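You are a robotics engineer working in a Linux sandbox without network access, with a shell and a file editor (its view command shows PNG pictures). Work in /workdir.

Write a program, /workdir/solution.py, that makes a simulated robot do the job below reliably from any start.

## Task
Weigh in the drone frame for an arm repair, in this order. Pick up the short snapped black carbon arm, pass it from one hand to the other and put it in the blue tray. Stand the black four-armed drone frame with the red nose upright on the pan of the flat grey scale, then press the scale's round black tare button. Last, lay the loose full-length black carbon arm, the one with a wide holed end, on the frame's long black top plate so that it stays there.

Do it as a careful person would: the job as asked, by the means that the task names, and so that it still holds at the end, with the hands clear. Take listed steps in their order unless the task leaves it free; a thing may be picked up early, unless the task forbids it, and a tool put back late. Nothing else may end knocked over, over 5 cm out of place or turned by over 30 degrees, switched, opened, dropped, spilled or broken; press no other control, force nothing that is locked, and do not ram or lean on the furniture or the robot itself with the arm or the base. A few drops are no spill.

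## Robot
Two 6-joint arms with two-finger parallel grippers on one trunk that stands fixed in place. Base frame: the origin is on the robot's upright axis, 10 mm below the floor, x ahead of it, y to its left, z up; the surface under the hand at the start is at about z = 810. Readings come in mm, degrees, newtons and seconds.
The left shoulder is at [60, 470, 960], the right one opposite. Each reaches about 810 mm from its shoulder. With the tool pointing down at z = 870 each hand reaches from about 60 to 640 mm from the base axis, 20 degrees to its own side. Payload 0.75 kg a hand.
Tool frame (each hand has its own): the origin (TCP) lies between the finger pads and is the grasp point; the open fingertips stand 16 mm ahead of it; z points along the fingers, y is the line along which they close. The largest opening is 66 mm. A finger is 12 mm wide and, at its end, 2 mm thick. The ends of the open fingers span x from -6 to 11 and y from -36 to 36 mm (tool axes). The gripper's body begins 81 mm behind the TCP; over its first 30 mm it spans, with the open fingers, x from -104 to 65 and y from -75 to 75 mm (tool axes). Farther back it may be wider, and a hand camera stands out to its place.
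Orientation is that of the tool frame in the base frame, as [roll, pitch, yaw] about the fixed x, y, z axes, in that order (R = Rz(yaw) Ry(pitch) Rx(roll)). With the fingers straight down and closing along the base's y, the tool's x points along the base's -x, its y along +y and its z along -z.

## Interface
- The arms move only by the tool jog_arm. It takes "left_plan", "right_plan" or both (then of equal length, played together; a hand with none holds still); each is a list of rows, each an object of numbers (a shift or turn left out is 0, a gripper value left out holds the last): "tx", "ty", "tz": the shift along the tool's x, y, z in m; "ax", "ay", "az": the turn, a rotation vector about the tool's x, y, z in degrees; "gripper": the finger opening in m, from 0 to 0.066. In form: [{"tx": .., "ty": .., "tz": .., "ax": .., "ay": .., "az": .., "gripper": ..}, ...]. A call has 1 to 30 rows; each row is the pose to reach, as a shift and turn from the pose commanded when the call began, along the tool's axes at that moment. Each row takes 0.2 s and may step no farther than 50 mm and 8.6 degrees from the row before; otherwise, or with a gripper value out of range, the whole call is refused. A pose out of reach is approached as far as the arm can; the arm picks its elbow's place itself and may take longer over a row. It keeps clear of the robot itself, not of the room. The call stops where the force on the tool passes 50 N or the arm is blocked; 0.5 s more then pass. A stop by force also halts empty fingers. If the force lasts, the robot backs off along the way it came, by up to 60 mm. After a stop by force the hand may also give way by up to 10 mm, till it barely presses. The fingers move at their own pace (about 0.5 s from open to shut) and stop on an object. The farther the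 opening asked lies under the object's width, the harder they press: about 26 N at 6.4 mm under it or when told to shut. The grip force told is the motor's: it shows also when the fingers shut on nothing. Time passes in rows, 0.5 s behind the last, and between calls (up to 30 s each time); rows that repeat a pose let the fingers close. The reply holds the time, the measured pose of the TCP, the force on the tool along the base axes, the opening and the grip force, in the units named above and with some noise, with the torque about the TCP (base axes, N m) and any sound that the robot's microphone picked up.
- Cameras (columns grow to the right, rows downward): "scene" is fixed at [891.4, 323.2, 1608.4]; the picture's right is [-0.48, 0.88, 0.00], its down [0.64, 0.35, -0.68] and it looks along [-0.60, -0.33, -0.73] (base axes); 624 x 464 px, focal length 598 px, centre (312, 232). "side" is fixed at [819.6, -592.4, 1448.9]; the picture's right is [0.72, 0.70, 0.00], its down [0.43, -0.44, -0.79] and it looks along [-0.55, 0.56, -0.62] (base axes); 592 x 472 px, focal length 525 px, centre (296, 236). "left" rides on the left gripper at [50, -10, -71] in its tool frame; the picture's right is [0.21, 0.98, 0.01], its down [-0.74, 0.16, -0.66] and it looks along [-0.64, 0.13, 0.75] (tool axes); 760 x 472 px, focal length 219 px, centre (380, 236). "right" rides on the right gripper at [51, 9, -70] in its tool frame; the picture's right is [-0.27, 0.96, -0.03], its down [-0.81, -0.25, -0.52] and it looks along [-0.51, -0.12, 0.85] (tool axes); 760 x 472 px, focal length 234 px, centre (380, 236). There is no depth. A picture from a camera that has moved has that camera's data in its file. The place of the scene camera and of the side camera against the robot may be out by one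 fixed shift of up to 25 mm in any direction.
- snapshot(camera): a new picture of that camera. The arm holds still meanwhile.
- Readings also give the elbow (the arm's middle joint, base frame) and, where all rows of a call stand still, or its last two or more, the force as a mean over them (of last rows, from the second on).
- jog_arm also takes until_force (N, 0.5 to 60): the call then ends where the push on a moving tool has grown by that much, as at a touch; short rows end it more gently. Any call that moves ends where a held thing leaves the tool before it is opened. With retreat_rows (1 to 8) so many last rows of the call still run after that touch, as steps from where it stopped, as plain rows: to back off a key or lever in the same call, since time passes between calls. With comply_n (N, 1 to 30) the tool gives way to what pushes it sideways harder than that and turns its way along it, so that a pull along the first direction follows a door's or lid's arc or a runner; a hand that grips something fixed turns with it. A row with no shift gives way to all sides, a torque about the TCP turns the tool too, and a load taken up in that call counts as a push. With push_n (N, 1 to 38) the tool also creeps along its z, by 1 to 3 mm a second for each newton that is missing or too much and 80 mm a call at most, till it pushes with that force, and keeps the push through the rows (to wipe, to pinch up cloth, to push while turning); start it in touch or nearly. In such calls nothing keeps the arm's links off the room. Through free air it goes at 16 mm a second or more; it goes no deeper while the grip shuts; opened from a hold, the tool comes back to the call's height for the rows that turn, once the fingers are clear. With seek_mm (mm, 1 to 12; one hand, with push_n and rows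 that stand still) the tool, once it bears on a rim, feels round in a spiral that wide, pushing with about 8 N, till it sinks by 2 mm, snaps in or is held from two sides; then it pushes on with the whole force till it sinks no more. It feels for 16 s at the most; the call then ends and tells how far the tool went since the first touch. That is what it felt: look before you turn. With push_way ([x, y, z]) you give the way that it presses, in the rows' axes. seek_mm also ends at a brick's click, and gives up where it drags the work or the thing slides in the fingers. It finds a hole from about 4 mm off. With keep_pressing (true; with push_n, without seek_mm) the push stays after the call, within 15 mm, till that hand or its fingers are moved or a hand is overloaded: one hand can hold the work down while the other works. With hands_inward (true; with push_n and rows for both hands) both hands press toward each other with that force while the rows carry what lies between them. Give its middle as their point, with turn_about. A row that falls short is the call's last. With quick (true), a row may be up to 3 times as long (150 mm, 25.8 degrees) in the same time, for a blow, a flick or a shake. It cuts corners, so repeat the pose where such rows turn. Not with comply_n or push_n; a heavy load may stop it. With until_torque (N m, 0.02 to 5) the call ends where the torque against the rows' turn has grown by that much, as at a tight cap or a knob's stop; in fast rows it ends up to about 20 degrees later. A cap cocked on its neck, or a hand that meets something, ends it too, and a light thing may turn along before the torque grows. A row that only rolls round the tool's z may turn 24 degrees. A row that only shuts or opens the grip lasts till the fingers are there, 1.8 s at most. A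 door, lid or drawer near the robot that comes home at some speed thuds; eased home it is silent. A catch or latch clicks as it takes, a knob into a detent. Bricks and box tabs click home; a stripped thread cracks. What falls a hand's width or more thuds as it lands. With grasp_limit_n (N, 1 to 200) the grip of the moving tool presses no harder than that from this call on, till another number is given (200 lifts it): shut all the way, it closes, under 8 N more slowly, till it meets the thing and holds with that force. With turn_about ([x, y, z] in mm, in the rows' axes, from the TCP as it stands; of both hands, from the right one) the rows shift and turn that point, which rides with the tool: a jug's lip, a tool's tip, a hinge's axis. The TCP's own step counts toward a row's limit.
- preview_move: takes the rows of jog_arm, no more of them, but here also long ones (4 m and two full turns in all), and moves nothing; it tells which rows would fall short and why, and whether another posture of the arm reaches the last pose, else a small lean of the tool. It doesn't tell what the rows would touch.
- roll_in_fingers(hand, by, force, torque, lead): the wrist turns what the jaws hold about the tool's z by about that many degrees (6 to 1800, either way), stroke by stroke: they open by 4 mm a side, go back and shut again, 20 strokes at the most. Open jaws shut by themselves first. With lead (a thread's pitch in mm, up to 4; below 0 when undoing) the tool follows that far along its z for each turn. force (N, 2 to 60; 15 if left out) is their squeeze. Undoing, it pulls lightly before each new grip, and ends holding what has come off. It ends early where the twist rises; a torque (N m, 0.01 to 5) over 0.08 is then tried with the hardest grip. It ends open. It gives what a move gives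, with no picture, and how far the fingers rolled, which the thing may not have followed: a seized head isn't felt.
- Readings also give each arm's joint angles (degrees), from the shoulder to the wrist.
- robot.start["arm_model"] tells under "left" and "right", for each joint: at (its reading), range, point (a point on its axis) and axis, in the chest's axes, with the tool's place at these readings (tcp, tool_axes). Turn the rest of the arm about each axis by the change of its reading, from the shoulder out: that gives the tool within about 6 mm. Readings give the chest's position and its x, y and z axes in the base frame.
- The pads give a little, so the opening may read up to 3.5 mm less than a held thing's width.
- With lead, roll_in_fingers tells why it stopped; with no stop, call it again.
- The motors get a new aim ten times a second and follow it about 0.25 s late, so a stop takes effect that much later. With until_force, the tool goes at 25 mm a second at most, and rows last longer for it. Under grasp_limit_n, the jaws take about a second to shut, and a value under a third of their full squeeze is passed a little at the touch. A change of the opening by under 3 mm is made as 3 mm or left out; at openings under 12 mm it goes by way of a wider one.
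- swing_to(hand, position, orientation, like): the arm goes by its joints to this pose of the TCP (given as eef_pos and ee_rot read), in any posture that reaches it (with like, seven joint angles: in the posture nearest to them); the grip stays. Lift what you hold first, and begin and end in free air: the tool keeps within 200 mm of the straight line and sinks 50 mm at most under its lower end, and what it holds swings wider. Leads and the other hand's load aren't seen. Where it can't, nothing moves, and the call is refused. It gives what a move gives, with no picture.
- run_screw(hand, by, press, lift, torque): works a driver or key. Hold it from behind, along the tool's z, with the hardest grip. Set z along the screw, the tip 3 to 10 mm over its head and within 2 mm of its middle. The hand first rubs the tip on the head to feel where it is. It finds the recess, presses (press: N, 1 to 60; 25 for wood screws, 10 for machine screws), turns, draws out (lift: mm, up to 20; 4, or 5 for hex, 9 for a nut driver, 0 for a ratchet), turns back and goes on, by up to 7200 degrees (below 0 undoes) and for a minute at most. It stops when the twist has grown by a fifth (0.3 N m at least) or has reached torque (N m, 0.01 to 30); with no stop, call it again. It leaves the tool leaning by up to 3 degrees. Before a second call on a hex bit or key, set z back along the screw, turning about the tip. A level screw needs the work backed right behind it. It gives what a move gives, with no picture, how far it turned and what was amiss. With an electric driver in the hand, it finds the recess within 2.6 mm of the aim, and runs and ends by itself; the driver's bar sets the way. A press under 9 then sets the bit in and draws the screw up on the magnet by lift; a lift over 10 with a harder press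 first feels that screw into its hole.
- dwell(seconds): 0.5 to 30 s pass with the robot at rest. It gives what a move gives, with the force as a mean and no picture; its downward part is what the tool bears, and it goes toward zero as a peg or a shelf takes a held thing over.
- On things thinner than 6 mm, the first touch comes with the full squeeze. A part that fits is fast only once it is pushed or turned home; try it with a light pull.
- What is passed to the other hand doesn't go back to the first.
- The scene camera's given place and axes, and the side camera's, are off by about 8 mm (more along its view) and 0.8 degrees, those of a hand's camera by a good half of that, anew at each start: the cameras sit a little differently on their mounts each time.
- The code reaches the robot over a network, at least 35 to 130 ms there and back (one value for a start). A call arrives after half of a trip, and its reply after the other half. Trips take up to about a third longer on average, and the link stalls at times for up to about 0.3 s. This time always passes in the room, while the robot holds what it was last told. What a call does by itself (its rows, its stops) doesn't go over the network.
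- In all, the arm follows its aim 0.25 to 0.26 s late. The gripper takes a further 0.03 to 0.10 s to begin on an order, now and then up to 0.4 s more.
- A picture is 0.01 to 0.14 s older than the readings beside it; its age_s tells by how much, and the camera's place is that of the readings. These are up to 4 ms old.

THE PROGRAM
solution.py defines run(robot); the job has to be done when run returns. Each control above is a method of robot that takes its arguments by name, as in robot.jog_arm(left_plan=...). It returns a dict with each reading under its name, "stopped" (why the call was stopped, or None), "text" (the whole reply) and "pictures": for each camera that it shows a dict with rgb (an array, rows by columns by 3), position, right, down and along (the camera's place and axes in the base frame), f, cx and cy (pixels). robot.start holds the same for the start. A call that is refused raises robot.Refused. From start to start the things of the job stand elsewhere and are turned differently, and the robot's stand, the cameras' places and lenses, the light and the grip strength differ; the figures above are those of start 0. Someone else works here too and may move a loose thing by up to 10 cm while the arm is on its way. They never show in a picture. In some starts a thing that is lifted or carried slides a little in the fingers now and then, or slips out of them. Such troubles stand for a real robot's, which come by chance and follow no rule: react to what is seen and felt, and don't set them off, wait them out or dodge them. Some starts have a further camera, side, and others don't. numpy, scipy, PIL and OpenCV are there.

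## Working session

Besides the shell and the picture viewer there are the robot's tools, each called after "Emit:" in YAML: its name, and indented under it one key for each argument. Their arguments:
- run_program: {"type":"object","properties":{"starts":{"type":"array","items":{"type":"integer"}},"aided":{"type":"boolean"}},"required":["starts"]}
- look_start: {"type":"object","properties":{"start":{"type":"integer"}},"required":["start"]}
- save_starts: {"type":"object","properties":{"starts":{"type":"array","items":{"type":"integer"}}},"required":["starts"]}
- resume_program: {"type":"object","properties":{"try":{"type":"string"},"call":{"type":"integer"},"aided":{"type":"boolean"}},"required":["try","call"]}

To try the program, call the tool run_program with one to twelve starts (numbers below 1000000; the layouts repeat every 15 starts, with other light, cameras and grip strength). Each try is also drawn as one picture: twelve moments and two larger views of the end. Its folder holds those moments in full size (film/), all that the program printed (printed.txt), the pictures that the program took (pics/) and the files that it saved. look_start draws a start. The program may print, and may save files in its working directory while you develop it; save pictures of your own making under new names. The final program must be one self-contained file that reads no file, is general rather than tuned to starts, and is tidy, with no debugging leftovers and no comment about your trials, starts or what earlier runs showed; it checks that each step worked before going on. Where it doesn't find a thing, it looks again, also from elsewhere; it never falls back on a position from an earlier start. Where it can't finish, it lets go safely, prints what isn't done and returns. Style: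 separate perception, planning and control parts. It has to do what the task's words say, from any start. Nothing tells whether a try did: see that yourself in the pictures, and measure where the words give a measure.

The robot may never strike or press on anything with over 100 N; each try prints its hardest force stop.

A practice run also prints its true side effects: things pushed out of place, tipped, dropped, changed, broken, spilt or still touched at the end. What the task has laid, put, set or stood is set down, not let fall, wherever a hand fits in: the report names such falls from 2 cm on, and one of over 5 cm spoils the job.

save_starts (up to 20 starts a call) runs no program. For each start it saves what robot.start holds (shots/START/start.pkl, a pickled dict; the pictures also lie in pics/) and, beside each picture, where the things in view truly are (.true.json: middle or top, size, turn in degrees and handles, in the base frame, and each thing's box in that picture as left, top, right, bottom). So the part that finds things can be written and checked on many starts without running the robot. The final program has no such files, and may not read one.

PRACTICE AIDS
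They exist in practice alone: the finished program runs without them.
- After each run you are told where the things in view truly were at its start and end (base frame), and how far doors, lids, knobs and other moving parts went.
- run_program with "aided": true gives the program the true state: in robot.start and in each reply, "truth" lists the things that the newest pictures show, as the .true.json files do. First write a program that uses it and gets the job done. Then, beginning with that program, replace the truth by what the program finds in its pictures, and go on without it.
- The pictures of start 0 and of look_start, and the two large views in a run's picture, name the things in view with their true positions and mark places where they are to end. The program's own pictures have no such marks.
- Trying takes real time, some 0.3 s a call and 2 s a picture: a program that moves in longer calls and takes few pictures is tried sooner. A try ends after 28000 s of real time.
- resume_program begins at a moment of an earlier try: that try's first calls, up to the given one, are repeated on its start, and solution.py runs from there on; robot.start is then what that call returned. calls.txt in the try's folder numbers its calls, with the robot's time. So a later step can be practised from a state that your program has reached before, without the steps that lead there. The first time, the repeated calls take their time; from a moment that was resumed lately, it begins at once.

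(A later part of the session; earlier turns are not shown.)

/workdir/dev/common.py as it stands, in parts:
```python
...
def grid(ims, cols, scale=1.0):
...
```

Emit:
run_program:
  starts: [1,2,4,5,6,7]
  aided: true

```text
start 1: the program ran to its end; ended at 177 s after 112 calls; force stops 0; side effects: none; picture: runs/009_start1/film.png
truly, at the start (base frame, mm): snapped carbon arm middle [464.0, -353.0, 792.0], turned 90.0 degrees; parts tray top [350.0, 311.0, 792.0], turned 87.0 degrees; drone frame middle [639.0, -67.0, 807.0], turned -83.0 degrees; bench scale pan top [413.0, -49.0, 808.0], turned -87.0 degrees; bench scale tare button middle [312.0, -109.0, 809.0], slid to -0.0 (shut 0.0, open 2.0); spare carbon arm middle [351.0, -289.0, 792.0], turned -79.0 degrees; carbon top plate middle [626.0, -68.0, 821.0], turned -83.0 degrees; bench scale middle [395.0, -50.0, 799.0], turned -87.0 degrees; parts tray middle [350.0, 311.0, 801.0], turned 87.0 degrees; drone battery socket middle [571.0, -79.0, 819.0], turned -83.0 degrees; rear left drone arm middle [596.0, -14.0, 796.0], turned 135.0 degrees; crosswise carbon strip end middle [575.0, 263.0, 790.0], turned to 0.0 degrees (shut -100.0, open 100.0); crosswise carbon strip middle [548.0, 333.0, 790.0], turned -69.0 degrees; woven carbon strip end middle [615.0, 259.0, 790.0], turned to -0.0 degrees (shut -100.0, open 100.0); middle plate with press nuts middle [647.0, -66.0, 801.0], turned -83.0 degrees; rear right drone arm middle [610.0, -128.0, 796.0], turned -121.0 degrees
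truly, at the end (base frame, mm): snapped carbon arm middle [351.0, 312.0, 796.0], turned 86.0 degrees; parts tray top [350.0, 310.0, 792.0], turned 87.0 degrees; drone frame middle [410.0, -49.0, 825.0], turned -86.0 degrees; bench scale pan top [413.0, -49.0, 808.0], turned -87.0 degrees; bench scale tare button middle [312.0, -109.0, 809.0], slid to -0.0 (shut 0.0, open 2.0); spare carbon arm middle [396.0, -48.0, 843.0], turned -86.0 degrees; carbon top plate middle [398.0, -50.0, 839.0], turned -86.0 degrees; parts tray middle [350.0, 310.0, 801.0], turned 87.0 degrees; crosswise carbon strip middle [548.0, 333.0, 790.0], turned -69.0 degrees; rear right drone arm middle [378.0, -108.0, 814.0], turned -124.0 degrees; crosswise carbon strip end middle [575.0, 263.0, 790.0], turned to 0.0 degrees (shut -100.0, open 100.0); front right drone arm middle [467.0, -102.0, 814.0], turned -48.0 degrees; battery checker middle [608.0, -380.0, 803.0], turned -91.0 degrees; bench scale middle [395.0, -50.0, 799.0], turned -87.0 degrees; middle plate with press nuts middle [419.0, -48.0, 819.0], turned -86.0 degrees; woven carbon strip middle [624.0, 334.0, 790.0], turned -97.0 degrees
truly, parts that move: bench scale tare button slides from 0 (shut) to 2 (open) mm: -0 at the start, -0 to 1.5 on the way, -0 at the end; crosswise carbon strip end turns from -100 (shut) to 100 (open) degrees: 0 at the start, 0 to 0 on the way, 0 at the end; woven carbon strip end turns from -100 (shut) to 100 (open) degrees: -0 at the start, -0 to -0 on the way, -0 at the end; lengthwise carbon strip end turns from -100 (shut) to 100 (open) degrees: -0 at the start, -0 to -0 on the way, -0 at the end; flight camera turns from 5 (shut) to 50 (open) degrees: 35 at the start, 35 to 35 on the way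, 35 at the end
The job is done.

start 2: the program ran to its end; ended at 254 s after 154 calls; force stops 0; side effects: none; picture: runs/009_start2/film.png
truly, at the start (base frame, mm): snapped carbon arm middle [486.0, -221.0, 805.0], turned -71.0 degrees; parts tray top [298.0, 339.0, 805.0], turned -62.0 degrees; drone frame middle [645.0, 50.0, 820.0], turned -81.0 degrees; bench scale pan top [416.0, 54.0, 820.0], turned -82.0 degrees; bench scale tare button middle [321.0, -15.0, 821.0], slid to -0.0 (shut 0.0, open 2.0); spare carbon arm middle [445.0, -93.0, 805.0], turned 156.0 degrees; carbon top plate middle [633.0, 48.0, 834.0], turned -81.0 degrees; bench scale middle [398.0, 51.0, 811.0], turned -82.0 degrees; parts tray middle [298.0, 339.0, 813.0], turned -62.0 degrees; drone battery socket middle [578.0, 35.0, 831.0], turned -81.0 degrees; rear left drone arm middle [601.0, 100.0, 809.0], turned 137.0 degrees; crosswise carbon strip end middle [515.0, 368.0, 803.0], turned to 0.0 degrees (shut -100.0, open 100.0); throttle stick middle [716.0, -736.0, 861.0], turned to -25.0 degrees (shut -25.0, open 25.0); radio controller middle [727.0, -781.0, 834.0], turned -92.0 degrees; left stick gimbal middle [727.0, -736.0, 842.0], turned to 0.0 degrees (shut -22.0, open 22.0); controller power button middle [723.0, -781.0, 845.0], slid to -0.0 (shut 0.0, open 2.0)
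truly, at the end (base frame, mm): snapped carbon arm middle [297.0, 338.0, 809.0], turned -60.0 degrees; parts tray top [298.0, 339.0, 805.0], turned -62.0 degrees; drone frame middle [415.0, 61.0, 838.0], turned -82.0 degrees; bench scale pan top [416.0, 54.0, 820.0], turned -82.0 degrees; bench scale tare button middle [321.0, -15.0, 821.0], slid to -0.0 (shut 0.0, open 2.0); spare carbon arm middle [400.0, 61.0, 855.0], turned -82.0 degrees; carbon top plate middle [402.0, 59.0, 852.0], turned -82.0 degrees; parts tray middle [298.0, 339.0, 813.0], turned -62.0 degrees; crosswise carbon strip end middle [515.0, 368.0, 803.0], turned to 0.0 degrees (shut -100.0, open 100.0); crosswise carbon strip middle [539.0, 439.0, 803.0], turned -108.0 degrees; rear left drone arm middle [371.0, 112.0, 827.0], turned 136.0 degrees; front left drone arm middle [459.0, 125.0, 827.0], turned 60.0 degrees; drone battery socket middle [347.0, 47.0, 849.0], turned -82.0 degrees; plate screw middle [356.0, 38.0, 851.0], turned -82.0 degrees; woven carbon strip end middle [616.0, 364.0, 803.0], turned to -0.0 degrees (shut -100.0, open 100.0); middle plate with press nuts middle [424.0, 62.0, 831.0], turned -82.0 degrees
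truly, parts that move: bench scale tare button slides from 0 (shut) to 2 (open) mm: -0 at the start, -0 to 2 on the way, -0 at the end; crosswise carbon strip end turns from -100 (shut) to 100 (open) degrees: 0 at the start, 0 to 0 on the way, 0 at the end; throttle stick turns from -25 (shut) to 25 (open) degrees: -25 at the start, -25 to -25 on the way, -25 at the end; left stick gimbal turns from -22 (shut) to 22 (open) degrees: 0 at the start, 0 to 0 on the way, 0 at the end; controller power button slides from 0 (shut) to 2 (open) mm: -0 at the start, -0 to -0 on the way, -0 at the end; woven carbon strip end turns from -100 (shut) to 100 (open) degrees: -0 at the start, -0 to -0 on the way, -0 at the end; lengthwise carbon strip end turns from -100 (shut) to 100 (open) degrees: -0 at the start, -0 to -0 on the way, -0 at the end; flight camera turns from 5 (shut) to 50 (open) degrees: 35 at the start, 35 to 35 on the way, 35 at the end
Trouble: the drone frame does not stay in sight.
The job is done.

start 4: the program ran to its end; ended at 191 s after 122 calls; force stops 0; side effects: parts tray was pushed out of place; picture: runs/009_start4/film.png
truly, at the start (base frame, mm): snapped carbon arm middle [384.0, -343.0, 798.0], turned -164.0 degrees; parts tray top [470.0, 282.0, 798.0], turned -132.0 degrees; drone frame middle [662.0, -87.0, 813.0], turned -92.0 degrees; bench scale pan top [437.0, -49.0, 814.0], turned -106.0 degrees; bench scale tare button middle [322.0, -74.0, 815.0], slid to -0.0 (shut 0.0, open 2.0); spare carbon arm middle [351.0, -198.0, 798.0], turned -142.0 degrees; carbon top plate middle [650.0, -86.0, 827.0], turned -92.0 degrees; bench scale middle [420.0, -44.0, 805.0], turned -106.0 degrees; parts tray middle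 [470.0, 282.0, 807.0], turned -132.0 degrees; battery checker middle [506.0, -348.0, 809.0], turned -43.0 degrees; drone battery socket middle [594.0, -88.0, 825.0], turned -92.0 degrees; crosswise carbon strip end middle [614.0, 239.0, 796.0], turned to 0.0 degrees (shut -100.0, open 100.0); rear left drone arm middle [629.0, -28.0, 802.0], turned 126.0 degrees; rear right drone arm middle [624.0, -142.0, 802.0], turned -130.0 degrees; crosswise carbon strip middle [653.0, 303.0, 796.0], turned -121.0 degrees; middle plate with press nuts middle [671.0, -87.0, 807.0], turned -92.0 degrees
truly, at the end (base frame, mm): snapped carbon arm middle [517.0, 336.0, 802.0], turned -136.0 degrees; parts tray top [520.0, 335.0, 798.0], turned -136.0 degrees; drone frame middle [437.0, -48.0, 831.0], turned -105.0 degrees; bench scale pan top [437.0, -49.0, 814.0], turned -106.0 degrees; bench scale tare button middle [322.0, -74.0, 815.0], slid to -0.0 (shut 0.0, open 2.0); spare carbon arm middle [428.0, -41.0, 849.0], turned -106.0 degrees; carbon top plate middle [425.0, -45.0, 845.0], turned -105.0 degrees; battery checker middle [506.0, -348.0, 809.0], turned -43.0 degrees; parts tray middle [520.0, 335.0, 807.0], turned -136.0 degrees; rear right drone arm middle [388.0, -94.0, 820.0], turned -143.0 degrees; front right drone arm middle [474.0, -117.0, 820.0], turned -67.0 degrees; drone battery socket middle [370.0, -34.0, 843.0], turned -105.0 degrees; main plug of the large battery middle [605.0, -499.0, 800.0], turned 62.0 degrees; carbon nose plate middle [490.0, -62.0, 852.0], turned -105.0 degrees; crosswise carbon strip end middle [614.0, 239.0, 796.0], turned to 0.0 degrees (shut -100.0, open 100.0); middle plate with press nuts middle [446.0, -50.0, 825.0],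 turned -105.0 degrees
truly, parts that move: bench scale tare button slides from 0 (shut) to 2 (open) mm: -0 at the start, -0 to 2 on the way, -0 at the end; crosswise carbon strip end turns from -100 (shut) to 100 (open) degrees: 0 at the start, 0 to 0 on the way, 0 at the end; woven carbon strip end turns from -100 (shut) to 100 (open) degrees: -0 at the start, -0 to -0 on the way, -0 at the end; lengthwise carbon strip end turns from -100 (shut) to 100 (open) degrees: -0 at the start, -0 to -0 on the way, -0 at the end; flight camera turns from 5 (shut) to 50 (open) degrees: 35 at the start, 35 to 35 on the way, 35 at the end
The job is done.

start 5: the program ran to its end; ended at 193 s after 118 calls; force stops 0; side effects: none; picture: runs/009_start5/film.png
truly, at the start (base frame, mm): snapped carbon arm middle [508.0, -183.0, 803.0], turned 125.0 degrees; parts tray top [391.0, 303.0, 803.0], turned 0.0 degrees; drone frame middle [646.0, 134.0, 818.0], turned -80.0 degrees; bench scale pan top [423.0, 134.0, 819.0], turned -83.0 degrees; bench scale tare button middle [326.0, 68.0, 820.0], slid to -0.0 (shut 0.0, open 2.0); spare carbon arm middle [303.0, -38.0, 803.0], turned 116.0 degrees; carbon top plate middle [634.0, 132.0, 832.0], turned -80.0 degrees; bench scale middle [405.0, 132.0, 810.0], turned -83.0 degrees; parts tray middle [391.0, 303.0, 812.0], turned 0.0 degrees; drone battery socket middle [579.0, 118.0, 830.0], turned -80.0 degrees; rear right drone arm middle [621.0, 72.0, 807.0], turned -118.0 degrees; battery checker middle [647.0, -136.0, 814.0], turned -86.0 degrees; rear left drone arm middle [601.0, 184.0, 807.0], turned 138.0 degrees; crosswise carbon strip end middle [532.0, 442.0, 801.0], turned to 0.0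 degrees (shut -100.0, open 100.0); middle plate with press nuts middle [655.0, 136.0, 812.0], turned -80.0 degrees; front right drone arm middle [708.0, 87.0, 807.0], turned -42.0 degrees
truly, at the end (base frame, mm): snapped carbon arm middle [388.0, 312.0, 807.0], turned 179.0 degrees; parts tray top [391.0, 309.0, 803.0], turned -1.0 degrees; drone frame middle [425.0, 133.0, 836.0], turned -84.0 degrees; bench scale pan top [423.0, 135.0, 819.0], turned -83.0 degrees; bench scale tare button middle [326.0, 68.0, 820.0], slid to -0.0 (shut 0.0, open 2.0); spare carbon arm middle [414.0, 129.0, 854.0], turned 96.0 degrees; carbon top plate middle [413.0, 132.0, 850.0], turned -84.0 degrees; parts tray middle [391.0, 309.0, 812.0], turned -1.0 degrees; rear left drone arm middle [383.0, 186.0, 825.0], turned 134.0 degrees; drone battery socket middle [358.0, 121.0, 848.0], turned -84.0 degrees; front left drone arm middle [472.0, 196.0, 825.0], turned 58.0 degrees; plate screw middle [366.0, 113.0, 849.0], turned -84.0 degrees; plate screw middle [461.0, 151.0, 849.0], turned -84.0 degrees; plate screw middle [475.0, 152.0, 854.0], turned -84.0 degrees; crosswise carbon strip end middle [532.0, 442.0, 801.0], turned to 0.0 degrees (shut -100.0, open 100.0); bench scale middle [405.0, 133.0, 810.0], turned -83.0 degrees
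truly, parts that move: bench scale tare button slides from 0 (shut) to 2 (open) mm: -0 at the start, -0 to 2 on the way, -0 at the end; crosswise carbon strip end turns from -100 (shut) to 100 (open) degrees: 0 at the start, 0 to 0 on the way, 0 at the end; woven carbon strip end turns from -100 (shut) to 100 (open) degrees: -0 at the start, -0 to -0 on the way, -0 at the end; lengthwise carbon strip end turns from -100 (shut) to 100 (open) degrees: -0 at the start, -0 to -0 on the way, -0 at the end; flight camera turns from 5 (shut) to 50 (open) degrees: 35 at the start, 35 to 35 on the way, 35 at the end
The job is done.

start 6: the program ran to its end; ended at 220 s after 125 calls; force stops 0; side effects: parts tray was pushed out of place; picture: runs/009_start6/film.png
truly, at the start (base frame, mm): snapped carbon arm middle [444.0, -294.0, 811.0], turned 156.0 degrees; parts tray top [458.0, 184.0, 812.0], turned -160.0 degrees; drone frame middle [658.0, -100.0, 826.0], turned -83.0 degrees; bench scale pan top [430.0, -86.0, 827.0], turned -90.0 degrees; bench scale tare button middle [326.0, -140.0, 828.0], slid to -0.0 (shut 0.0, open 2.0); spare carbon arm middle [365.0, -237.0, 811.0], turned 164.0 degrees; carbon top plate middle [645.0, -101.0, 840.0], turned -83.0 degrees; bench scale middle [412.0, -86.0, 818.0], turned -90.0 degrees; parts tray middle [458.0, 184.0, 820.0], turned -160.0 degrees; battery checker middle [639.0, -391.0, 822.0], turned -53.0 degrees; drone battery socket middle [590.0, -112.0, 837.0], turned -83.0 degrees; rear right drone arm middle [629.0, -160.0, 815.0], turned -121.0 degrees; rear left drone arm middle [615.0, -47.0, 815.0], turned 135.0 degrees; crosswise carbon strip end middle [574.0, 220.0, 809.0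], turned to -0.1 degrees (shut -100.0, open 100.0); main plug of the small battery middle [735.0, -382.0, 813.0], turned 78.0 degrees; middle plate with press nuts middle [666.0, -99.0, 820.0], turned -83.0 degrees
truly, at the end (base frame, mm): snapped carbon arm middle [482.0, 262.0, 816.0], turned 15.0 degrees; parts tray top [481.0, 260.0, 812.0], turned 165.0 degrees; drone frame middle [430.0, -78.0, 844.0], turned -92.0 degrees; bench scale pan top [430.0, -79.0, 827.0], turned -92.0 degrees; bench scale tare button middle [324.0, -130.0, 828.0], slid to -0.0 (shut 0.0, open 2.0); spare carbon arm middle [417.0, -75.0, 862.0], turned -92.0 degrees; carbon top plate middle [418.0, -77.0, 858.0], turned -92.0 degrees; parts tray middle [481.0, 260.0, 820.0], turned 165.0 degrees; rear right drone arm middle [393.0, -134.0, 833.0], turned -130.0 degrees; drone battery socket middle [362.0, -80.0, 855.0], turned -92.0 degrees; front right drone arm middle [482.0, -136.0, 833.0], turned -54.0 degrees; crosswise carbon strip middle [585.0, 294.0, 809.0], turned -99.0 degrees; bench scale middle [412.0, -78.0, 818.0], turned -92.0 degrees; middle plate with press nuts middle [439.0, -78.0, 838.0], turned -92.0 degrees; carbon nose plate middle [485.0, -80.0, 865.0], turned -92.0 degrees; crosswise carbon strip end middle [574.0, 220.0, 809.0], turned to 0.0 degrees (shut -100.0, open 100.0)
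truly, parts that move: bench scale tare button slides from 0 (shut) to 2 (open) mm: -0 at the start, -0 to 2 on the way, -0 at the end; crosswise carbon strip end turns from -100 (shut) to 100 (open) degrees: -0.1 at the start, -0.1 to 0 on the way, 0 at the end; woven carbon strip end turns from -100 (shut) to 100 (open) degrees: -0 at the start, -0 to -0 on the way, -0 at the end; lengthwise carbon strip end turns from -100 (shut) to 100 (open) degrees: -0 at the start, -0 to -0 on the way, -0 at the end; flight camera turns from 5 (shut) to 50 (open) degrees: 35 at the start, 35 to 35 on the way, 35 at the end
The job is done.

start 7: the program ran to its end; ended at 225 s after 149 calls; force stops 0; side effects: none; picture: runs/009_start7/film.png
truly, at the start (base frame, mm): snapped carbon arm middle [334.0, -367.0, 811.0], turned -177.0 degrees; parts tray top [394.0, 184.0, 811.0], turned -49.0 degrees; drone frame middle [636.0, -91.0, 826.0], turned -85.0 degrees; bench scale pan top [404.0, -64.0, 827.0], turned -93.0 degrees; bench scale tare button middle [297.0, -113.0, 828.0], slid to -0.0 (shut 0.0, open 2.0); spare carbon arm middle [456.0, -351.0, 811.0], turned -67.0 degrees; carbon top plate middle [624.0, -92.0, 840.0], turned -85.0 degrees; bench scale middle [386.0, -63.0, 818.0], turned -93.0 degrees; parts tray middle [394.0, 184.0, 820.0], turned -49.0 degrees; drone battery socket middle [568.0, -101.0, 837.0], turned -85.0 degrees; rear left drone arm middle [595.0, -37.0, 815.0], turned 133.0 degrees; crosswise carbon strip end middle [520.0, 232.0, 809.0], turned to 0.0 degrees (shut -100.0, open 100.0); rear right drone arm middle [605.0, -151.0, 815.0], turned -123.0 degrees; middle plate with press nuts middle [645.0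, -90.0, 820.0], turned -85.0 degrees; front left drone arm middle [684.0, -29.0, 815.0], turned 57.0 degrees; carbon nose plate middle [690.0, -86.0, 847.0], turned -85.0 degrees
truly, at the end (base frame, mm): snapped carbon arm middle [392.0, 185.0, 815.0], turned 103.0 degrees; parts tray top [395.0, 183.0, 811.0], turned -49.0 degrees; drone frame middle [401.0, -63.0, 844.0], turned -93.0 degrees; bench scale pan top [404.0, -64.0, 827.0], turned -93.0 degrees; bench scale tare button middle [297.0, -113.0, 828.0], slid to -0.0 (shut 0.0, open 2.0); spare carbon arm middle [456.0, -351.0, 811.0], turned -67.0 degrees; carbon top plate middle [388.0, -63.0, 858.0], turned -93.0 degrees; parts tray middle [395.0, 183.0, 820.0], turned -49.0 degrees; rear right drone arm middle [362.0, -119.0, 833.0], turned -131.0 degrees; crosswise carbon strip end middle [520.0, 232.0, 809.0], turned to 0.0 degrees (shut -100.0, open 100.0); front right drone arm middle [451.0, -123.0, 833.0], turned -55.0 degrees; crosswise carbon strip middle [559.0, 296.0, 809.0], turned -122.0 degrees; drone battery socket middle [332.0, -64.0, 855.0], turned -93.0 degrees; battery checker middle [586.0, -410.0, 822.0], turned -56.0 degrees; middle plate with press nuts middle [409.0, -64.0, 838.0], turned -93.0 degrees; carbon nose plate middle [455.0, -66.0, 865.0], turned -93.0 degrees
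truly, parts that move: bench scale tare button slides from 0 (shut) to 2 (open) mm: -0 at the start, -0 to -0 on the way, -0 at the end; crosswise carbon strip end turns from -100 (shut) to 100 (open) degrees: 0 at the start, 0 to 0 on the way, 0 at the end; woven carbon strip end turns from -100 (shut) to 100 (open) degrees: -0 at the start, -0 to -0 on the way, -0 at the end; flight camera turns from 5 (shut) to 50 (open) degrees: 35 at the start, 35 to 35 on the way, 35 at the end
Not done: press the tare button.
Not done: lay the spare arm on the frame's top plate.
```

```bash
cd /workdir/dev; ./lg 009_start4 24 44 170; echo; ./lg 009_start6 24 40 170
```

```text
 #24 t45 l n4 [434.1 -4.9 866.8] F [2. -1. 6.] gap 13.5 34.0 miss [1.8 -2. 3.1] 0.2deg q [44. 39. 76. 39. 41. 110.] 
 #25 t46 l n3 [431.6 -4. 863. ] F [15. -13. -4.] gap 13.5 34.0 miss [-0.7 -1.2 -0.6] 0.3deg q [44. 39. 77. 40. 40. 109.] 
 #26 t50 l n7 [432. -4. 863.4] F [14. -13. -0.] gap 13.5 11.2 
 GRASP snapped arm 11.2
 #27 t51 r n5 [426.7 -58.1 860.8] F [2. 1. 3.] gap 31.0 11.2 
 #28 t54 r n8 [429. -98.7 923.8] F [14. 11. -5.] gap 31.0 11.2 miss [1.7 0.4 6.5] 1.6deg q [36. 23. 92. 36. 47. 102.] 
SET_DOWN snapped arm
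 #29 t54 anchor [-0.8 -0.7 -1.9]
 #30 t59 r n21 [339. -311.1 982. ] F [12. 8. 1.] gap 31.0 11.2 
 #31 t61 r n7 [308.9 -369.6 998.1] F [12. 6. 2.] gap 31.0 11.2 miss [-0.1 -1.9 -0.7] 0.1deg q [24. -17. 119. -3. 76. -0.] 
CARRY snapped arm
 #32 t66 l n21 [410.6 110.8 849.8] F [15. -15. 0.] gap 31.0 11.2 
 #33 t71 l n21 [435.4 242.7 843.1] F [5. -4. 4.] gap 31.0 11.5 
 #34 t73 l n7 [443.9 258.9 844.7] F [3. -2. 5.] gap 31.0 11.5 miss [-2.1 0.9 -2.3] 1.1deg q [46. 29. 101. -46. 62. -60.] 
 #35 PIC scene: dr 0.98/0.9/1 tr* 0.99/0.9/15689,0 sc 0.82/1.0/2 sp 0.98/1.0/1 sn* 0.85/0.9/60,8
 #36 PIC side: dr 0.98/1.0/0 tr 0.88/0.6/6 sc 0.93/0.9/2 sp 0.98/1.0/1
 #37 PIC left: tr 1.00/0.4/1 sn* 0.95/0.6/111,2
 snapped arm seen (457.9,285.1,48.9 y-131 t-1,1) [2.1 -0.2 -7.4 -0.4 1.3 -2.3] true [464. 281. 841. 849.] -130.0 3
 tray seen (513.2,339.5,-0.2 y44 t-0,-0) true [520. 335. 796. 818.] -136.0 0
CARRY snapped arm
 #38 t76 l n5 [495.1 316.5 836.3] F [13. -10. -0.] gap 31.0 11.5 miss [-2.6 2. -4.8] 0.8deg q [35. 29. 103. -50. 52. -70.] 
 #39 PIC scene: dr 0.98/0.9/0 tr 0.99/0.8/0 sc 0.89/1.0/7 sp 0.98/1.0/1 sn 0.92/0.6/1
 #40 PIC side: dr 0.98/1.0/0 tr 0.87/0.5/3 sc 0.92/1.0/2 sp 0.98/1.0/1 sn 0.99/0.5/2
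 #41 PIC left: tr 1.00/0.4/1 sn 0.96/0.6/1
 snapped arm seen (511.3,340.9,38.8 y-136 t-1,-1) [1.2 0.1 -6.7 -0.3 2.5 -2.5] true [517. 337. 832. 838.] -136.0 1
 tray seen (512.9,338.5,-0.2 y44 t-0,-0) true [520. 335. 796. 818.] -136.0 0
 #42 t78 l n4 [494.4 315.5 825.6] F [-5. 1. 5.] gap 31.0 11.2 miss [-2.5 1.7 -0.8] 0.7deg q [34. 30. 103. -49. 50. -70.] 
 #43 t79 l n3 [495.5 315.2 821.6] F [3. -4. 6.] gap 31.0 11.2 miss [1.2 -0.3 1.2] 0.4deg q [34. 30. 103. -50. 49. -69.] 
 #44 t80 l n5 {'until_force': 4.0} [496.3 315.2 812.3] F [-0. 2. -1.] gap 31.0 11.2 TOUCHED
 TOUCH miss -1.1

 #24 PIC right: dr 0.98/0.1/1 sc 0.94/0.4/4 sn 0.92/0.7/5
 snapped arm seen (417.8,-29.9,52.0 y-88 t-16,6) [-4.7 -1. 6. -5.1 19.1 -2.1] true [419. -28. 856. 875.] -88.0 10
 #25 PIC left: fi 0.75/0 dr 0.92/0.4/2 tr 0.95/0.3/1 sc 0.88/0.5/8 sn 0.97/0.7/4
 snapped arm seen (417.2,-29.9,52.6 y-88 t-15,6) [-4.4 -1.2 5.6 -5.4 18.4 -2.3] true [419. -28. 856. 875.] -88.0 10
 #26 t58 l n4 [420.4 3.4 885.7] F [-7. 9. 2.] gap 10.8 34.1 miss [0.4 -2.5 1.9] 0.6deg q [46. 35. 78. 28. 43. 121.] 
 #27 t60 l n3 [425.1 6.4 886.2] F [-8. 6. 2.] gap 10.8 34.1 miss [5.1 0.5 2.4] 0.7deg q [46. 35. 78. 28. 42. 121.] 
 #28 t61 l n3 [420. 3.8 885.1] F [-4. 4. 4.] gap 10.8 34.1 miss [-0. -2.1 1.3] 0.2deg q [46. 35. 78. 28. 43. 121.] 
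 #29 t62 l n3 [421.3 5.8 883.9] F [2. -4. 4.] gap 10.8 34.1 miss [1.2 -0. -0. ] 0.4deg q [46. 35. 78. 29. 43. 120.] 
 #30 t64 l n7 [420.1 7.2 882.7] F [1. -2. 6.] gap 10.8 13.9 
 GRASP snapped arm 13.9
 #31 t66 r n5 [420. -55.9 875.3] F [-9. -8. 2.] gap 28.8 13.9 
 #32 t68 r n8 [422.6 -85.1 937.9] F [14. 12. -3.] gap 28.8 13.9 miss [2.1 1.9 -0.1] 0.5deg q [39. 24. 84. 24. 55. 119.] 
SET_DOWN snapped arm
 #33 t69 anchor [-0.1 -0.5 -2. ]
 #34 t74 r n21 [308.8 -349.2 1009.3] F [13. 9. 1.] gap 28.8 13.9 
 #35 t76 r n4 [301.7 -359.7 1012.7] F [12. 7. 2.] gap 28.8 13.9 miss [-0.8 -0. -1.5] 0.2deg q [25. -18. 118. -0. 79. 2.] 
CARRY snapped arm
 #36 t80 l n21 [403. 79.5 869.2] F [13. -16. -4.] gap 28.8 13.9 
 #37 t85 l n21 [413. 159.4 858.2] F [11. -13. 0.] gap 28.8 13.9 
 #38 t88 l n13 [425.2 179.9 857.5] F [3. -4. 3.] gap 28.8 13.9 miss [-1.4 -0.5 -4.4] 0.7deg q [53. 27. 102. -49. 53. -71.] 
 #39 PIC scene: dr 0.98/0.9/2 tr* 0.86/0.9/19 sc 0.87/1.0/5 sp 0.99/1.0/0 sn 0.94/0.6/5
 #40 PIC side: dr 0.98/1.0/1 tr* 0.94/0.8/122,20 sc 0.92/1.0/5 sp 0.98/1.0/0 sn 0.97/0.7/15
```

```bash
cd /workdir/dev; ./lg 009_start7 0 90 170 | grep -v " miss " | cut -c1-130 | sed -n '1,6p;40,75p'; echo; ./lg 009_start2 48 75 170 | grep -v " miss "
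```

```text
SURVEY
 #0 PIC scene: dr* 0.98/0.9/1 sc* 0.93/1.0/1 sp* 0.98/1.0/0 dr 0.98/0.9/0 tr 0.93/1.0/4 sc 0.93/1.0/0 sp 0.98/1.0/0 sn 0.98/1.0/12
 #0 PIC side: tr* 0.94/1.0/2 sn* 0.99/1.0/1 dr 0.98/0.8/1 tr 0.94/1.0/3 sc 0.90/1.0/5 sp 0.99/1.0/0 sn 0.99/1.0/0
 #0 PIC right: fi 0.75/7 dr 0.98/0.5/3 sc 0.80/0.6/2 sp 0.99/0.7/1 sn 0.96/1.0/1
 #0 PIC left: fi 0.77/1 dr 0.99/0.5/1 tr 0.95/0.8/3 sc 0.69/0.9/3 sp 0.96/0.8/1
PUT_SNAPPED_ARM_IN_TRAY
 #34 PIC side: dr 0.98/0.8/0 tr 0.96/0.6/3 sc 0.89/1.0/2 sp 0.98/1.0/0
 #35 PIC left: tr 0.91/0.6/16 sc 0.99/0.2/19 sn 0.97/0.6/2
 snapped arm seen (391.7,182.2,42.0 y102 t6,-1) [0.4 0.4 -1.6 0.8 -1. 0.1] true [395. 184. 847. 860.] 102.0 6
 tray seen (391.8,181.3,-0.3 y131 t0,0) true [394. 184. 809. 831.] -49.0 0
 #38 t69 l n5 {'until_force': 4.0} [391.7 214.8 828.9] F [-3. -0. 1.] gap 31.6 11.2 TOUCHED
 #39 t70 l n1 [391.6 215.6 831.3] F [8. -4. -3.] gap 31.6 11.2 
 #40 t72 l n5 [391.3 215. 832.1] F [7. -4. -8.] gap 31.6 29.6 
 #43 PIC left: tr 0.98/0.9/5 sc 0.97/0.4/16 sn 0.93/1.0/2
 snapped arm seen (389.8,182.9,3.8 y103 t-0,0) true [392. 185. 813. 818.] 103.0 0
 tray seen (392.1,180.6,-0.3 y131 t0,0) true [395. 183. 809. 831.] -49.0 0
STAND_FRAME_ON_SCALE
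PICK drone frame
 plan drone frame right cost 4.8 (615.9,-94.6,34.8 y-175 t-38,0)
APPROACH drone frame
 #44 t76 anchor [-0.8 1. -1.3]
 #45 t81 l n21 [311. 330.7 990.4] F [1. -0. -9.] gap 31.6 66.0 
 #48 PIC right: dr 0.97/0.8/1
 drone frame seen (634.9,-92.9,-0.0 y5 t0,0) true [636. -91. 809. 843.] 5.0 0
 #50 PIC right: dr 0.97/0.6/3
 drone frame seen (634.9,-93.0,-0.0 y5 t0,0) true [636. -91. 809. 843.] 5.0 0
 #56 t98 r n12 [617. -91.5 837.9] F [24. 21. -0.] gap 39.3 66.0 
 GRASP drone frame 39.3
 #58 PIC right: dr 0.99/0.3/4
 drone frame seen (638.7,-93.1,29.5 y6 t-0,-0) [-4.2 0.2 2.1 -0. -0. -0.4] true [641. -91. 837. 872.] 6.0 0
SET_DOWN drone frame
CARRY drone frame
 #61 PIC scene: dr 0.97/0.9/1 tr 0.91/1.0/10 sc 0.84/0.6/8 sp 0.98/1.0/0 sn 0.98/1.0/3
 #62 PIC side: dr 0.89/0.9/1 tr 0.93/1.0/6 sc 0.94/0.5/3 sp 0.99/1.0/0 sn 0.96/1.0/11
 #63 PIC right: dr 0.99/0.3/1 sp 0.95/0.6/0
 drone frame seen (403.1,-68.9,42.7 y-3 t-0,-0) [-4.3 0.2 2.4 -0. 0. -0.4] true [404. -65. 850. 886.] -3.0 1
 scale seen (385.0,-65.9,0.4 y-3 t0,-0) true [386. -63. 809. 827.] -3.0 0
 #66 t110 r n5 {'until_force': 4.0} [380.4 -57.8 859. ] F [0. 1. -0.] gap 39.3 66.0 TOUCHED
 #67 t111 r n1 [378.4 -59.9 858.9] F [3. 5. -8.] gap 39.3 66.0 
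 #68 t112 r n1 [378.1 -60.3 859.1] F [6. 13. -8.] gap 39.3 66.0 
 #69 t112 r n1 [377.9 -59.8 861.6] F [4. 11. -10.] gap 39.3 66.0 
 #70 t114 r n5 [378.6 -59.7 865.7] F [7. 17. -5.] gap 57.3 66.0 

 #48 PIC left: 
 drone frame NOT SEEN (648.9,42.2,-0.2 y9 t0,-0) true [645. 50. 802. 837.] 9.0 0
FIND drone frame
 #51 PIC scene: dr 0.98/1.0/0 tr 0.94/1.0/2 sc 0.92/1.0/2 sp 0.99/1.0/0 sn 0.99/1.0/2
 #52 PIC side: dr 0.98/1.0/0 tr 0.94/0.8/3 sc 0.95/1.0/1 sp 0.99/1.0/0 sn 0.96/1.0/6
 plan drone frame left cost 14.3 (612.8,39.9,33.9 y-176 t-45,-7)
APPROACH drone frame
 #54 PIC left: dr 0.94/1.0/1
 drone frame seen (648.8,41.8,-0.3 y9 t0,-0) true [645. 50. 802. 837.] 9.0 0
 #56 PIC left: dr! 0.73/0.8/32
 drone frame NOT SEEN (648.8,41.8,-0.3 y9 t0,-0) true [645. 50. 802. 837.] 9.0 0
FIND drone frame
 #59 PIC scene: dr 0.98/1.0/0 tr 0.94/1.0/2 sc 0.92/1.0/2 sp 0.99/1.0/0 sn 0.99/1.0/1
 #60 PIC side: dr 0.98/1.0/0 tr 0.93/0.8/3 sc 0.96/1.0/1 sp 0.99/1.0/0 sn 0.95/1.0/2
 plan drone frame left cost 14.3 (612.5,40.0,33.9 y-176 t-45,-7)
APPROACH drone frame
 #62 PIC left: dr 0.93/1.0/1
 drone frame seen (648.7,41.9,-0.3 y9 t0,-0) true [645. 50. 802. 837.] 9.0 0
 #64 PIC left: 
 drone frame NOT SEEN (648.7,41.9,-0.3 y9 t0,-0) true [645. 50. 802. 837.] 9.0 0
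FIND drone frame
 #67 PIC scene: dr 0.98/1.0/0 tr 0.94/1.0/2 sc 0.92/1.0/2 sp 0.99/1.0/0 sn 0.99/1.0/1
 #68 PIC side: dr 0.98/1.0/0 tr 0.93/0.8/2 sc 0.95/1.0/1 sp 0.99/1.0/0 sn 0.95/1.0/2
 plan drone frame left cost 14.3 (612.4,39.9,33.9 y-176 t-45,-7)
APPROACH drone frame
 #70 PIC left: dr 0.96/1.0/0
 drone frame seen (648.5,41.9,-0.3 y9 t0,-0) true [645. 50. 802. 837.] 9.0 0
 #72 PIC left: 
 drone frame NOT SEEN (648.5,41.9,-0.3 y9 t0,-0) true [645. 50. 802. 837.] 9.0 0
FIND drone frame
 #75 PIC scene: dr 0.98/1.0/0 tr 0.94/1.0/2 sc 0.92/1.0/1 sp 0.99/1.0/0 sn 0.99/1.0/1
```

```bash
cd /workdir/dev; ./lg 009_start7 72 86 170 | cut -c1-140; ./lg 009_start6 9 23 170 | grep -v " miss "; python3 - <<'E'
import cv2,glob
from common import grid
fs=[glob.glob(f'/workdir/runs/009_start{r}/ov_{n:03d}_*.jpg')[0] for r,n in [(2,48),(2,56),(2,64)]]+sorted(glob.glob('/workdir/runs/009_start7/ov_0[78]*.jpg'))[1:3]+glob.glob('/workdir/runs/009_start6/ov_039*')
cv2.imwrite('/workdir/view/a.png',grid([cv2.imread(f) for f in fs],2,1))
E
```

```text
 #72 t118 r n6 [340. -65.2 945.9] F [1. -1. -9.] gap 66.0 66.0 miss [0.8 -2.3 0.3] 0.6deg q [70. 21. 91. -43. 62. 95.] 
 #73 PIC right: dr 0.97/0.7/1 tr 0.90/0.3/4 sc 0.98/0.3/2 sp 0.96/1.0/2
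 drone frame seen (399.9,-66.9,18.2 y-2 t0,0) true [401. -63. 827. 861.] -3.0 0
 scale seen (385.2,-66.0,0.4 y-3 t0,-0) true [386. -63. 809. 827.] -3.0 0
PRESS_TARE_BUTTON
 plan scale right cost 0.0 (297.4,-115.7,37.2 y-123 t0,-0)
APPROACH scale
 #74 t119 anchor [-0. -0. -1.4]
 #75 t123 r n20 [299.2 -113.5 956.2] F [2. 4. -5.] gap 0.0 66.0 miss [-0.5 -0.7 0.8] 0.3deg q [57. 16. 88. -2. 76. 5.] 
 #76 PIC right: dr 0.99/0.2/2 sp 0.98/0.5/2
 scale NOT SEEN (385.3,-66.0,0.4 y-3 t0,-0) true [386. -63. 809. 827.] -3.0 0
FIND scale
 #77 t127 r n12 [300.8 -364.8 1013. ] F [12. 6. 2.] gap 0.0 66.0 miss [-1.3 0.5 -1.3] 0.2deg q [25. -17. 116. -2. 81. 7.] 
 #78 PIC scene: dr 0.96/1.0/1 tr 0.92/1.0/8 sc 0.91/0.8/2 sp 0.98/1.0/0 sn 0.97/1.0/1
 #79 PIC side: dr 0.91/1.0/1 tr 0.95/1.0/6 sc 0.92/0.7/4 sp 0.99/1.0/0 sn 0.95/1.0/4
PRESS_TARE_BUTTON
 plan scale right cost 0.0 (297.5,-115.6,37.3 y-123 t0,-0)
APPROACH scale
 #80 t131 r n12 [298.1 -115.3 955.7] F [-8. -13. -3.] gap 0.0 66.0 miss [-1.9 -2.1 0.8] 0.6deg q [57. 16. 88. -2. 77. 5.] 
 #81 PIC right: dr 0.99/0.2/2 sp 0.98/0.5/2
 scale NOT SEEN (385.3,-66.0,0.4 y-3 t0,-0) true [386. -63. 809. 827.] -3.0 0
FIND scale
 #82 t134 r n12 [300.5 -364. 1013.4] F [11. 6. 0.] gap 0.0 66.0 miss [-1.4 1.3 -0.7] 0.2deg q [25. -17. 117. -2. 81. 7.] 
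 #83 PIC scene: dr 0.97/1.0/1 tr 0.92/1.0/8 sc 0.92/0.8/1 sp 0.98/1.0/0 sn 0.97/1.0/1
 #84 PIC side: dr 0.91/1.0/1 tr 0.95/1.0/5 sc 0.92/0.7/3 sp 0.99/1.0/0 sn 0.95/1.0/3
PRESS_TARE_BUTTON
 plan scale right cost 0.0 (297.6,-115.5,37.2 y-123 t0,-0)
APPROACH scale
 #85 t138 r n12 [299.8 -115.3 955. ] F [-9. -13. -3.] gap 0.0 66.0 miss [0. -2.1 0.2] 0.1deg q [57. 16. 88. -2. 76. 5.] 
 #86 PIC right: dr 0.98/0.2/2 sp 0.98/0.5/2
 scale NOT SEEN (385.4,-65.9,0.4 y-3 t0,-0) true [386. -63. 809. 827.] -3.0 0
FIND scale
 #12 t30 r n5 {'until_force': 4.0} [414.6 -276.1 823.2] F [-1. 1. -1.] gap 33.5 66.0 TOUCHED
 #13 t32 r n7 [413.2 -276.1 823.2] F [3. 7. -1.] gap 10.8 66.0 
 GRASP snapped arm 10.8
 #15 PIC right: dr 0.98/0.1/1 sc 0.96/0.3/3 sn 0.94/0.7/4
 snapped arm seen (442.2,-298.7,36.4 y157 t-2,1) [-1.2 -0.1 1.3 -0.6 2.9 0.7] true [443. -294. 845. 851.] 156.0 1
HAND_OVER
CARRY snapped arm
 #16 t39 r n21 [416.1 -210.6 869.4] F [-11. -11. -1.] gap 10.5 66.0 
 #17 t44 r n21 [417.1 -113.9 872.7] F [-10. -10. 2.] gap 10.8 66.0 
 #19 PIC right: dr 0.99/0.1/2 sc! 0.95/0.4/31 sn* 0.92/0.7/197,7
 snapped arm seen (417.9,-30.8,53.6 y-89 t-23,4) [-7.3 -0.8 8.1 -4. 25.9 -1.2] true [419. -29. 856. 875.] -88.0 10
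 #20 t52 l n21 [416.3 64.4 964. ] F [-13. 13. -2.] gap 10.8 34.1 
 #22 PIC left: fi 0.76/0 dr 0.96/0.8/3 tr 0.92/0.3/2 sc* 0.75/0.6/67,4 sn 0.98/0.7/15
 snapped arm seen (417.0,-29.3,53.4 y-88 t-15,4) [-4.5 -0.6 6.6 -3.6 18.7 -1.7] true [419. -29. 856. 875.] -88.0 10
```

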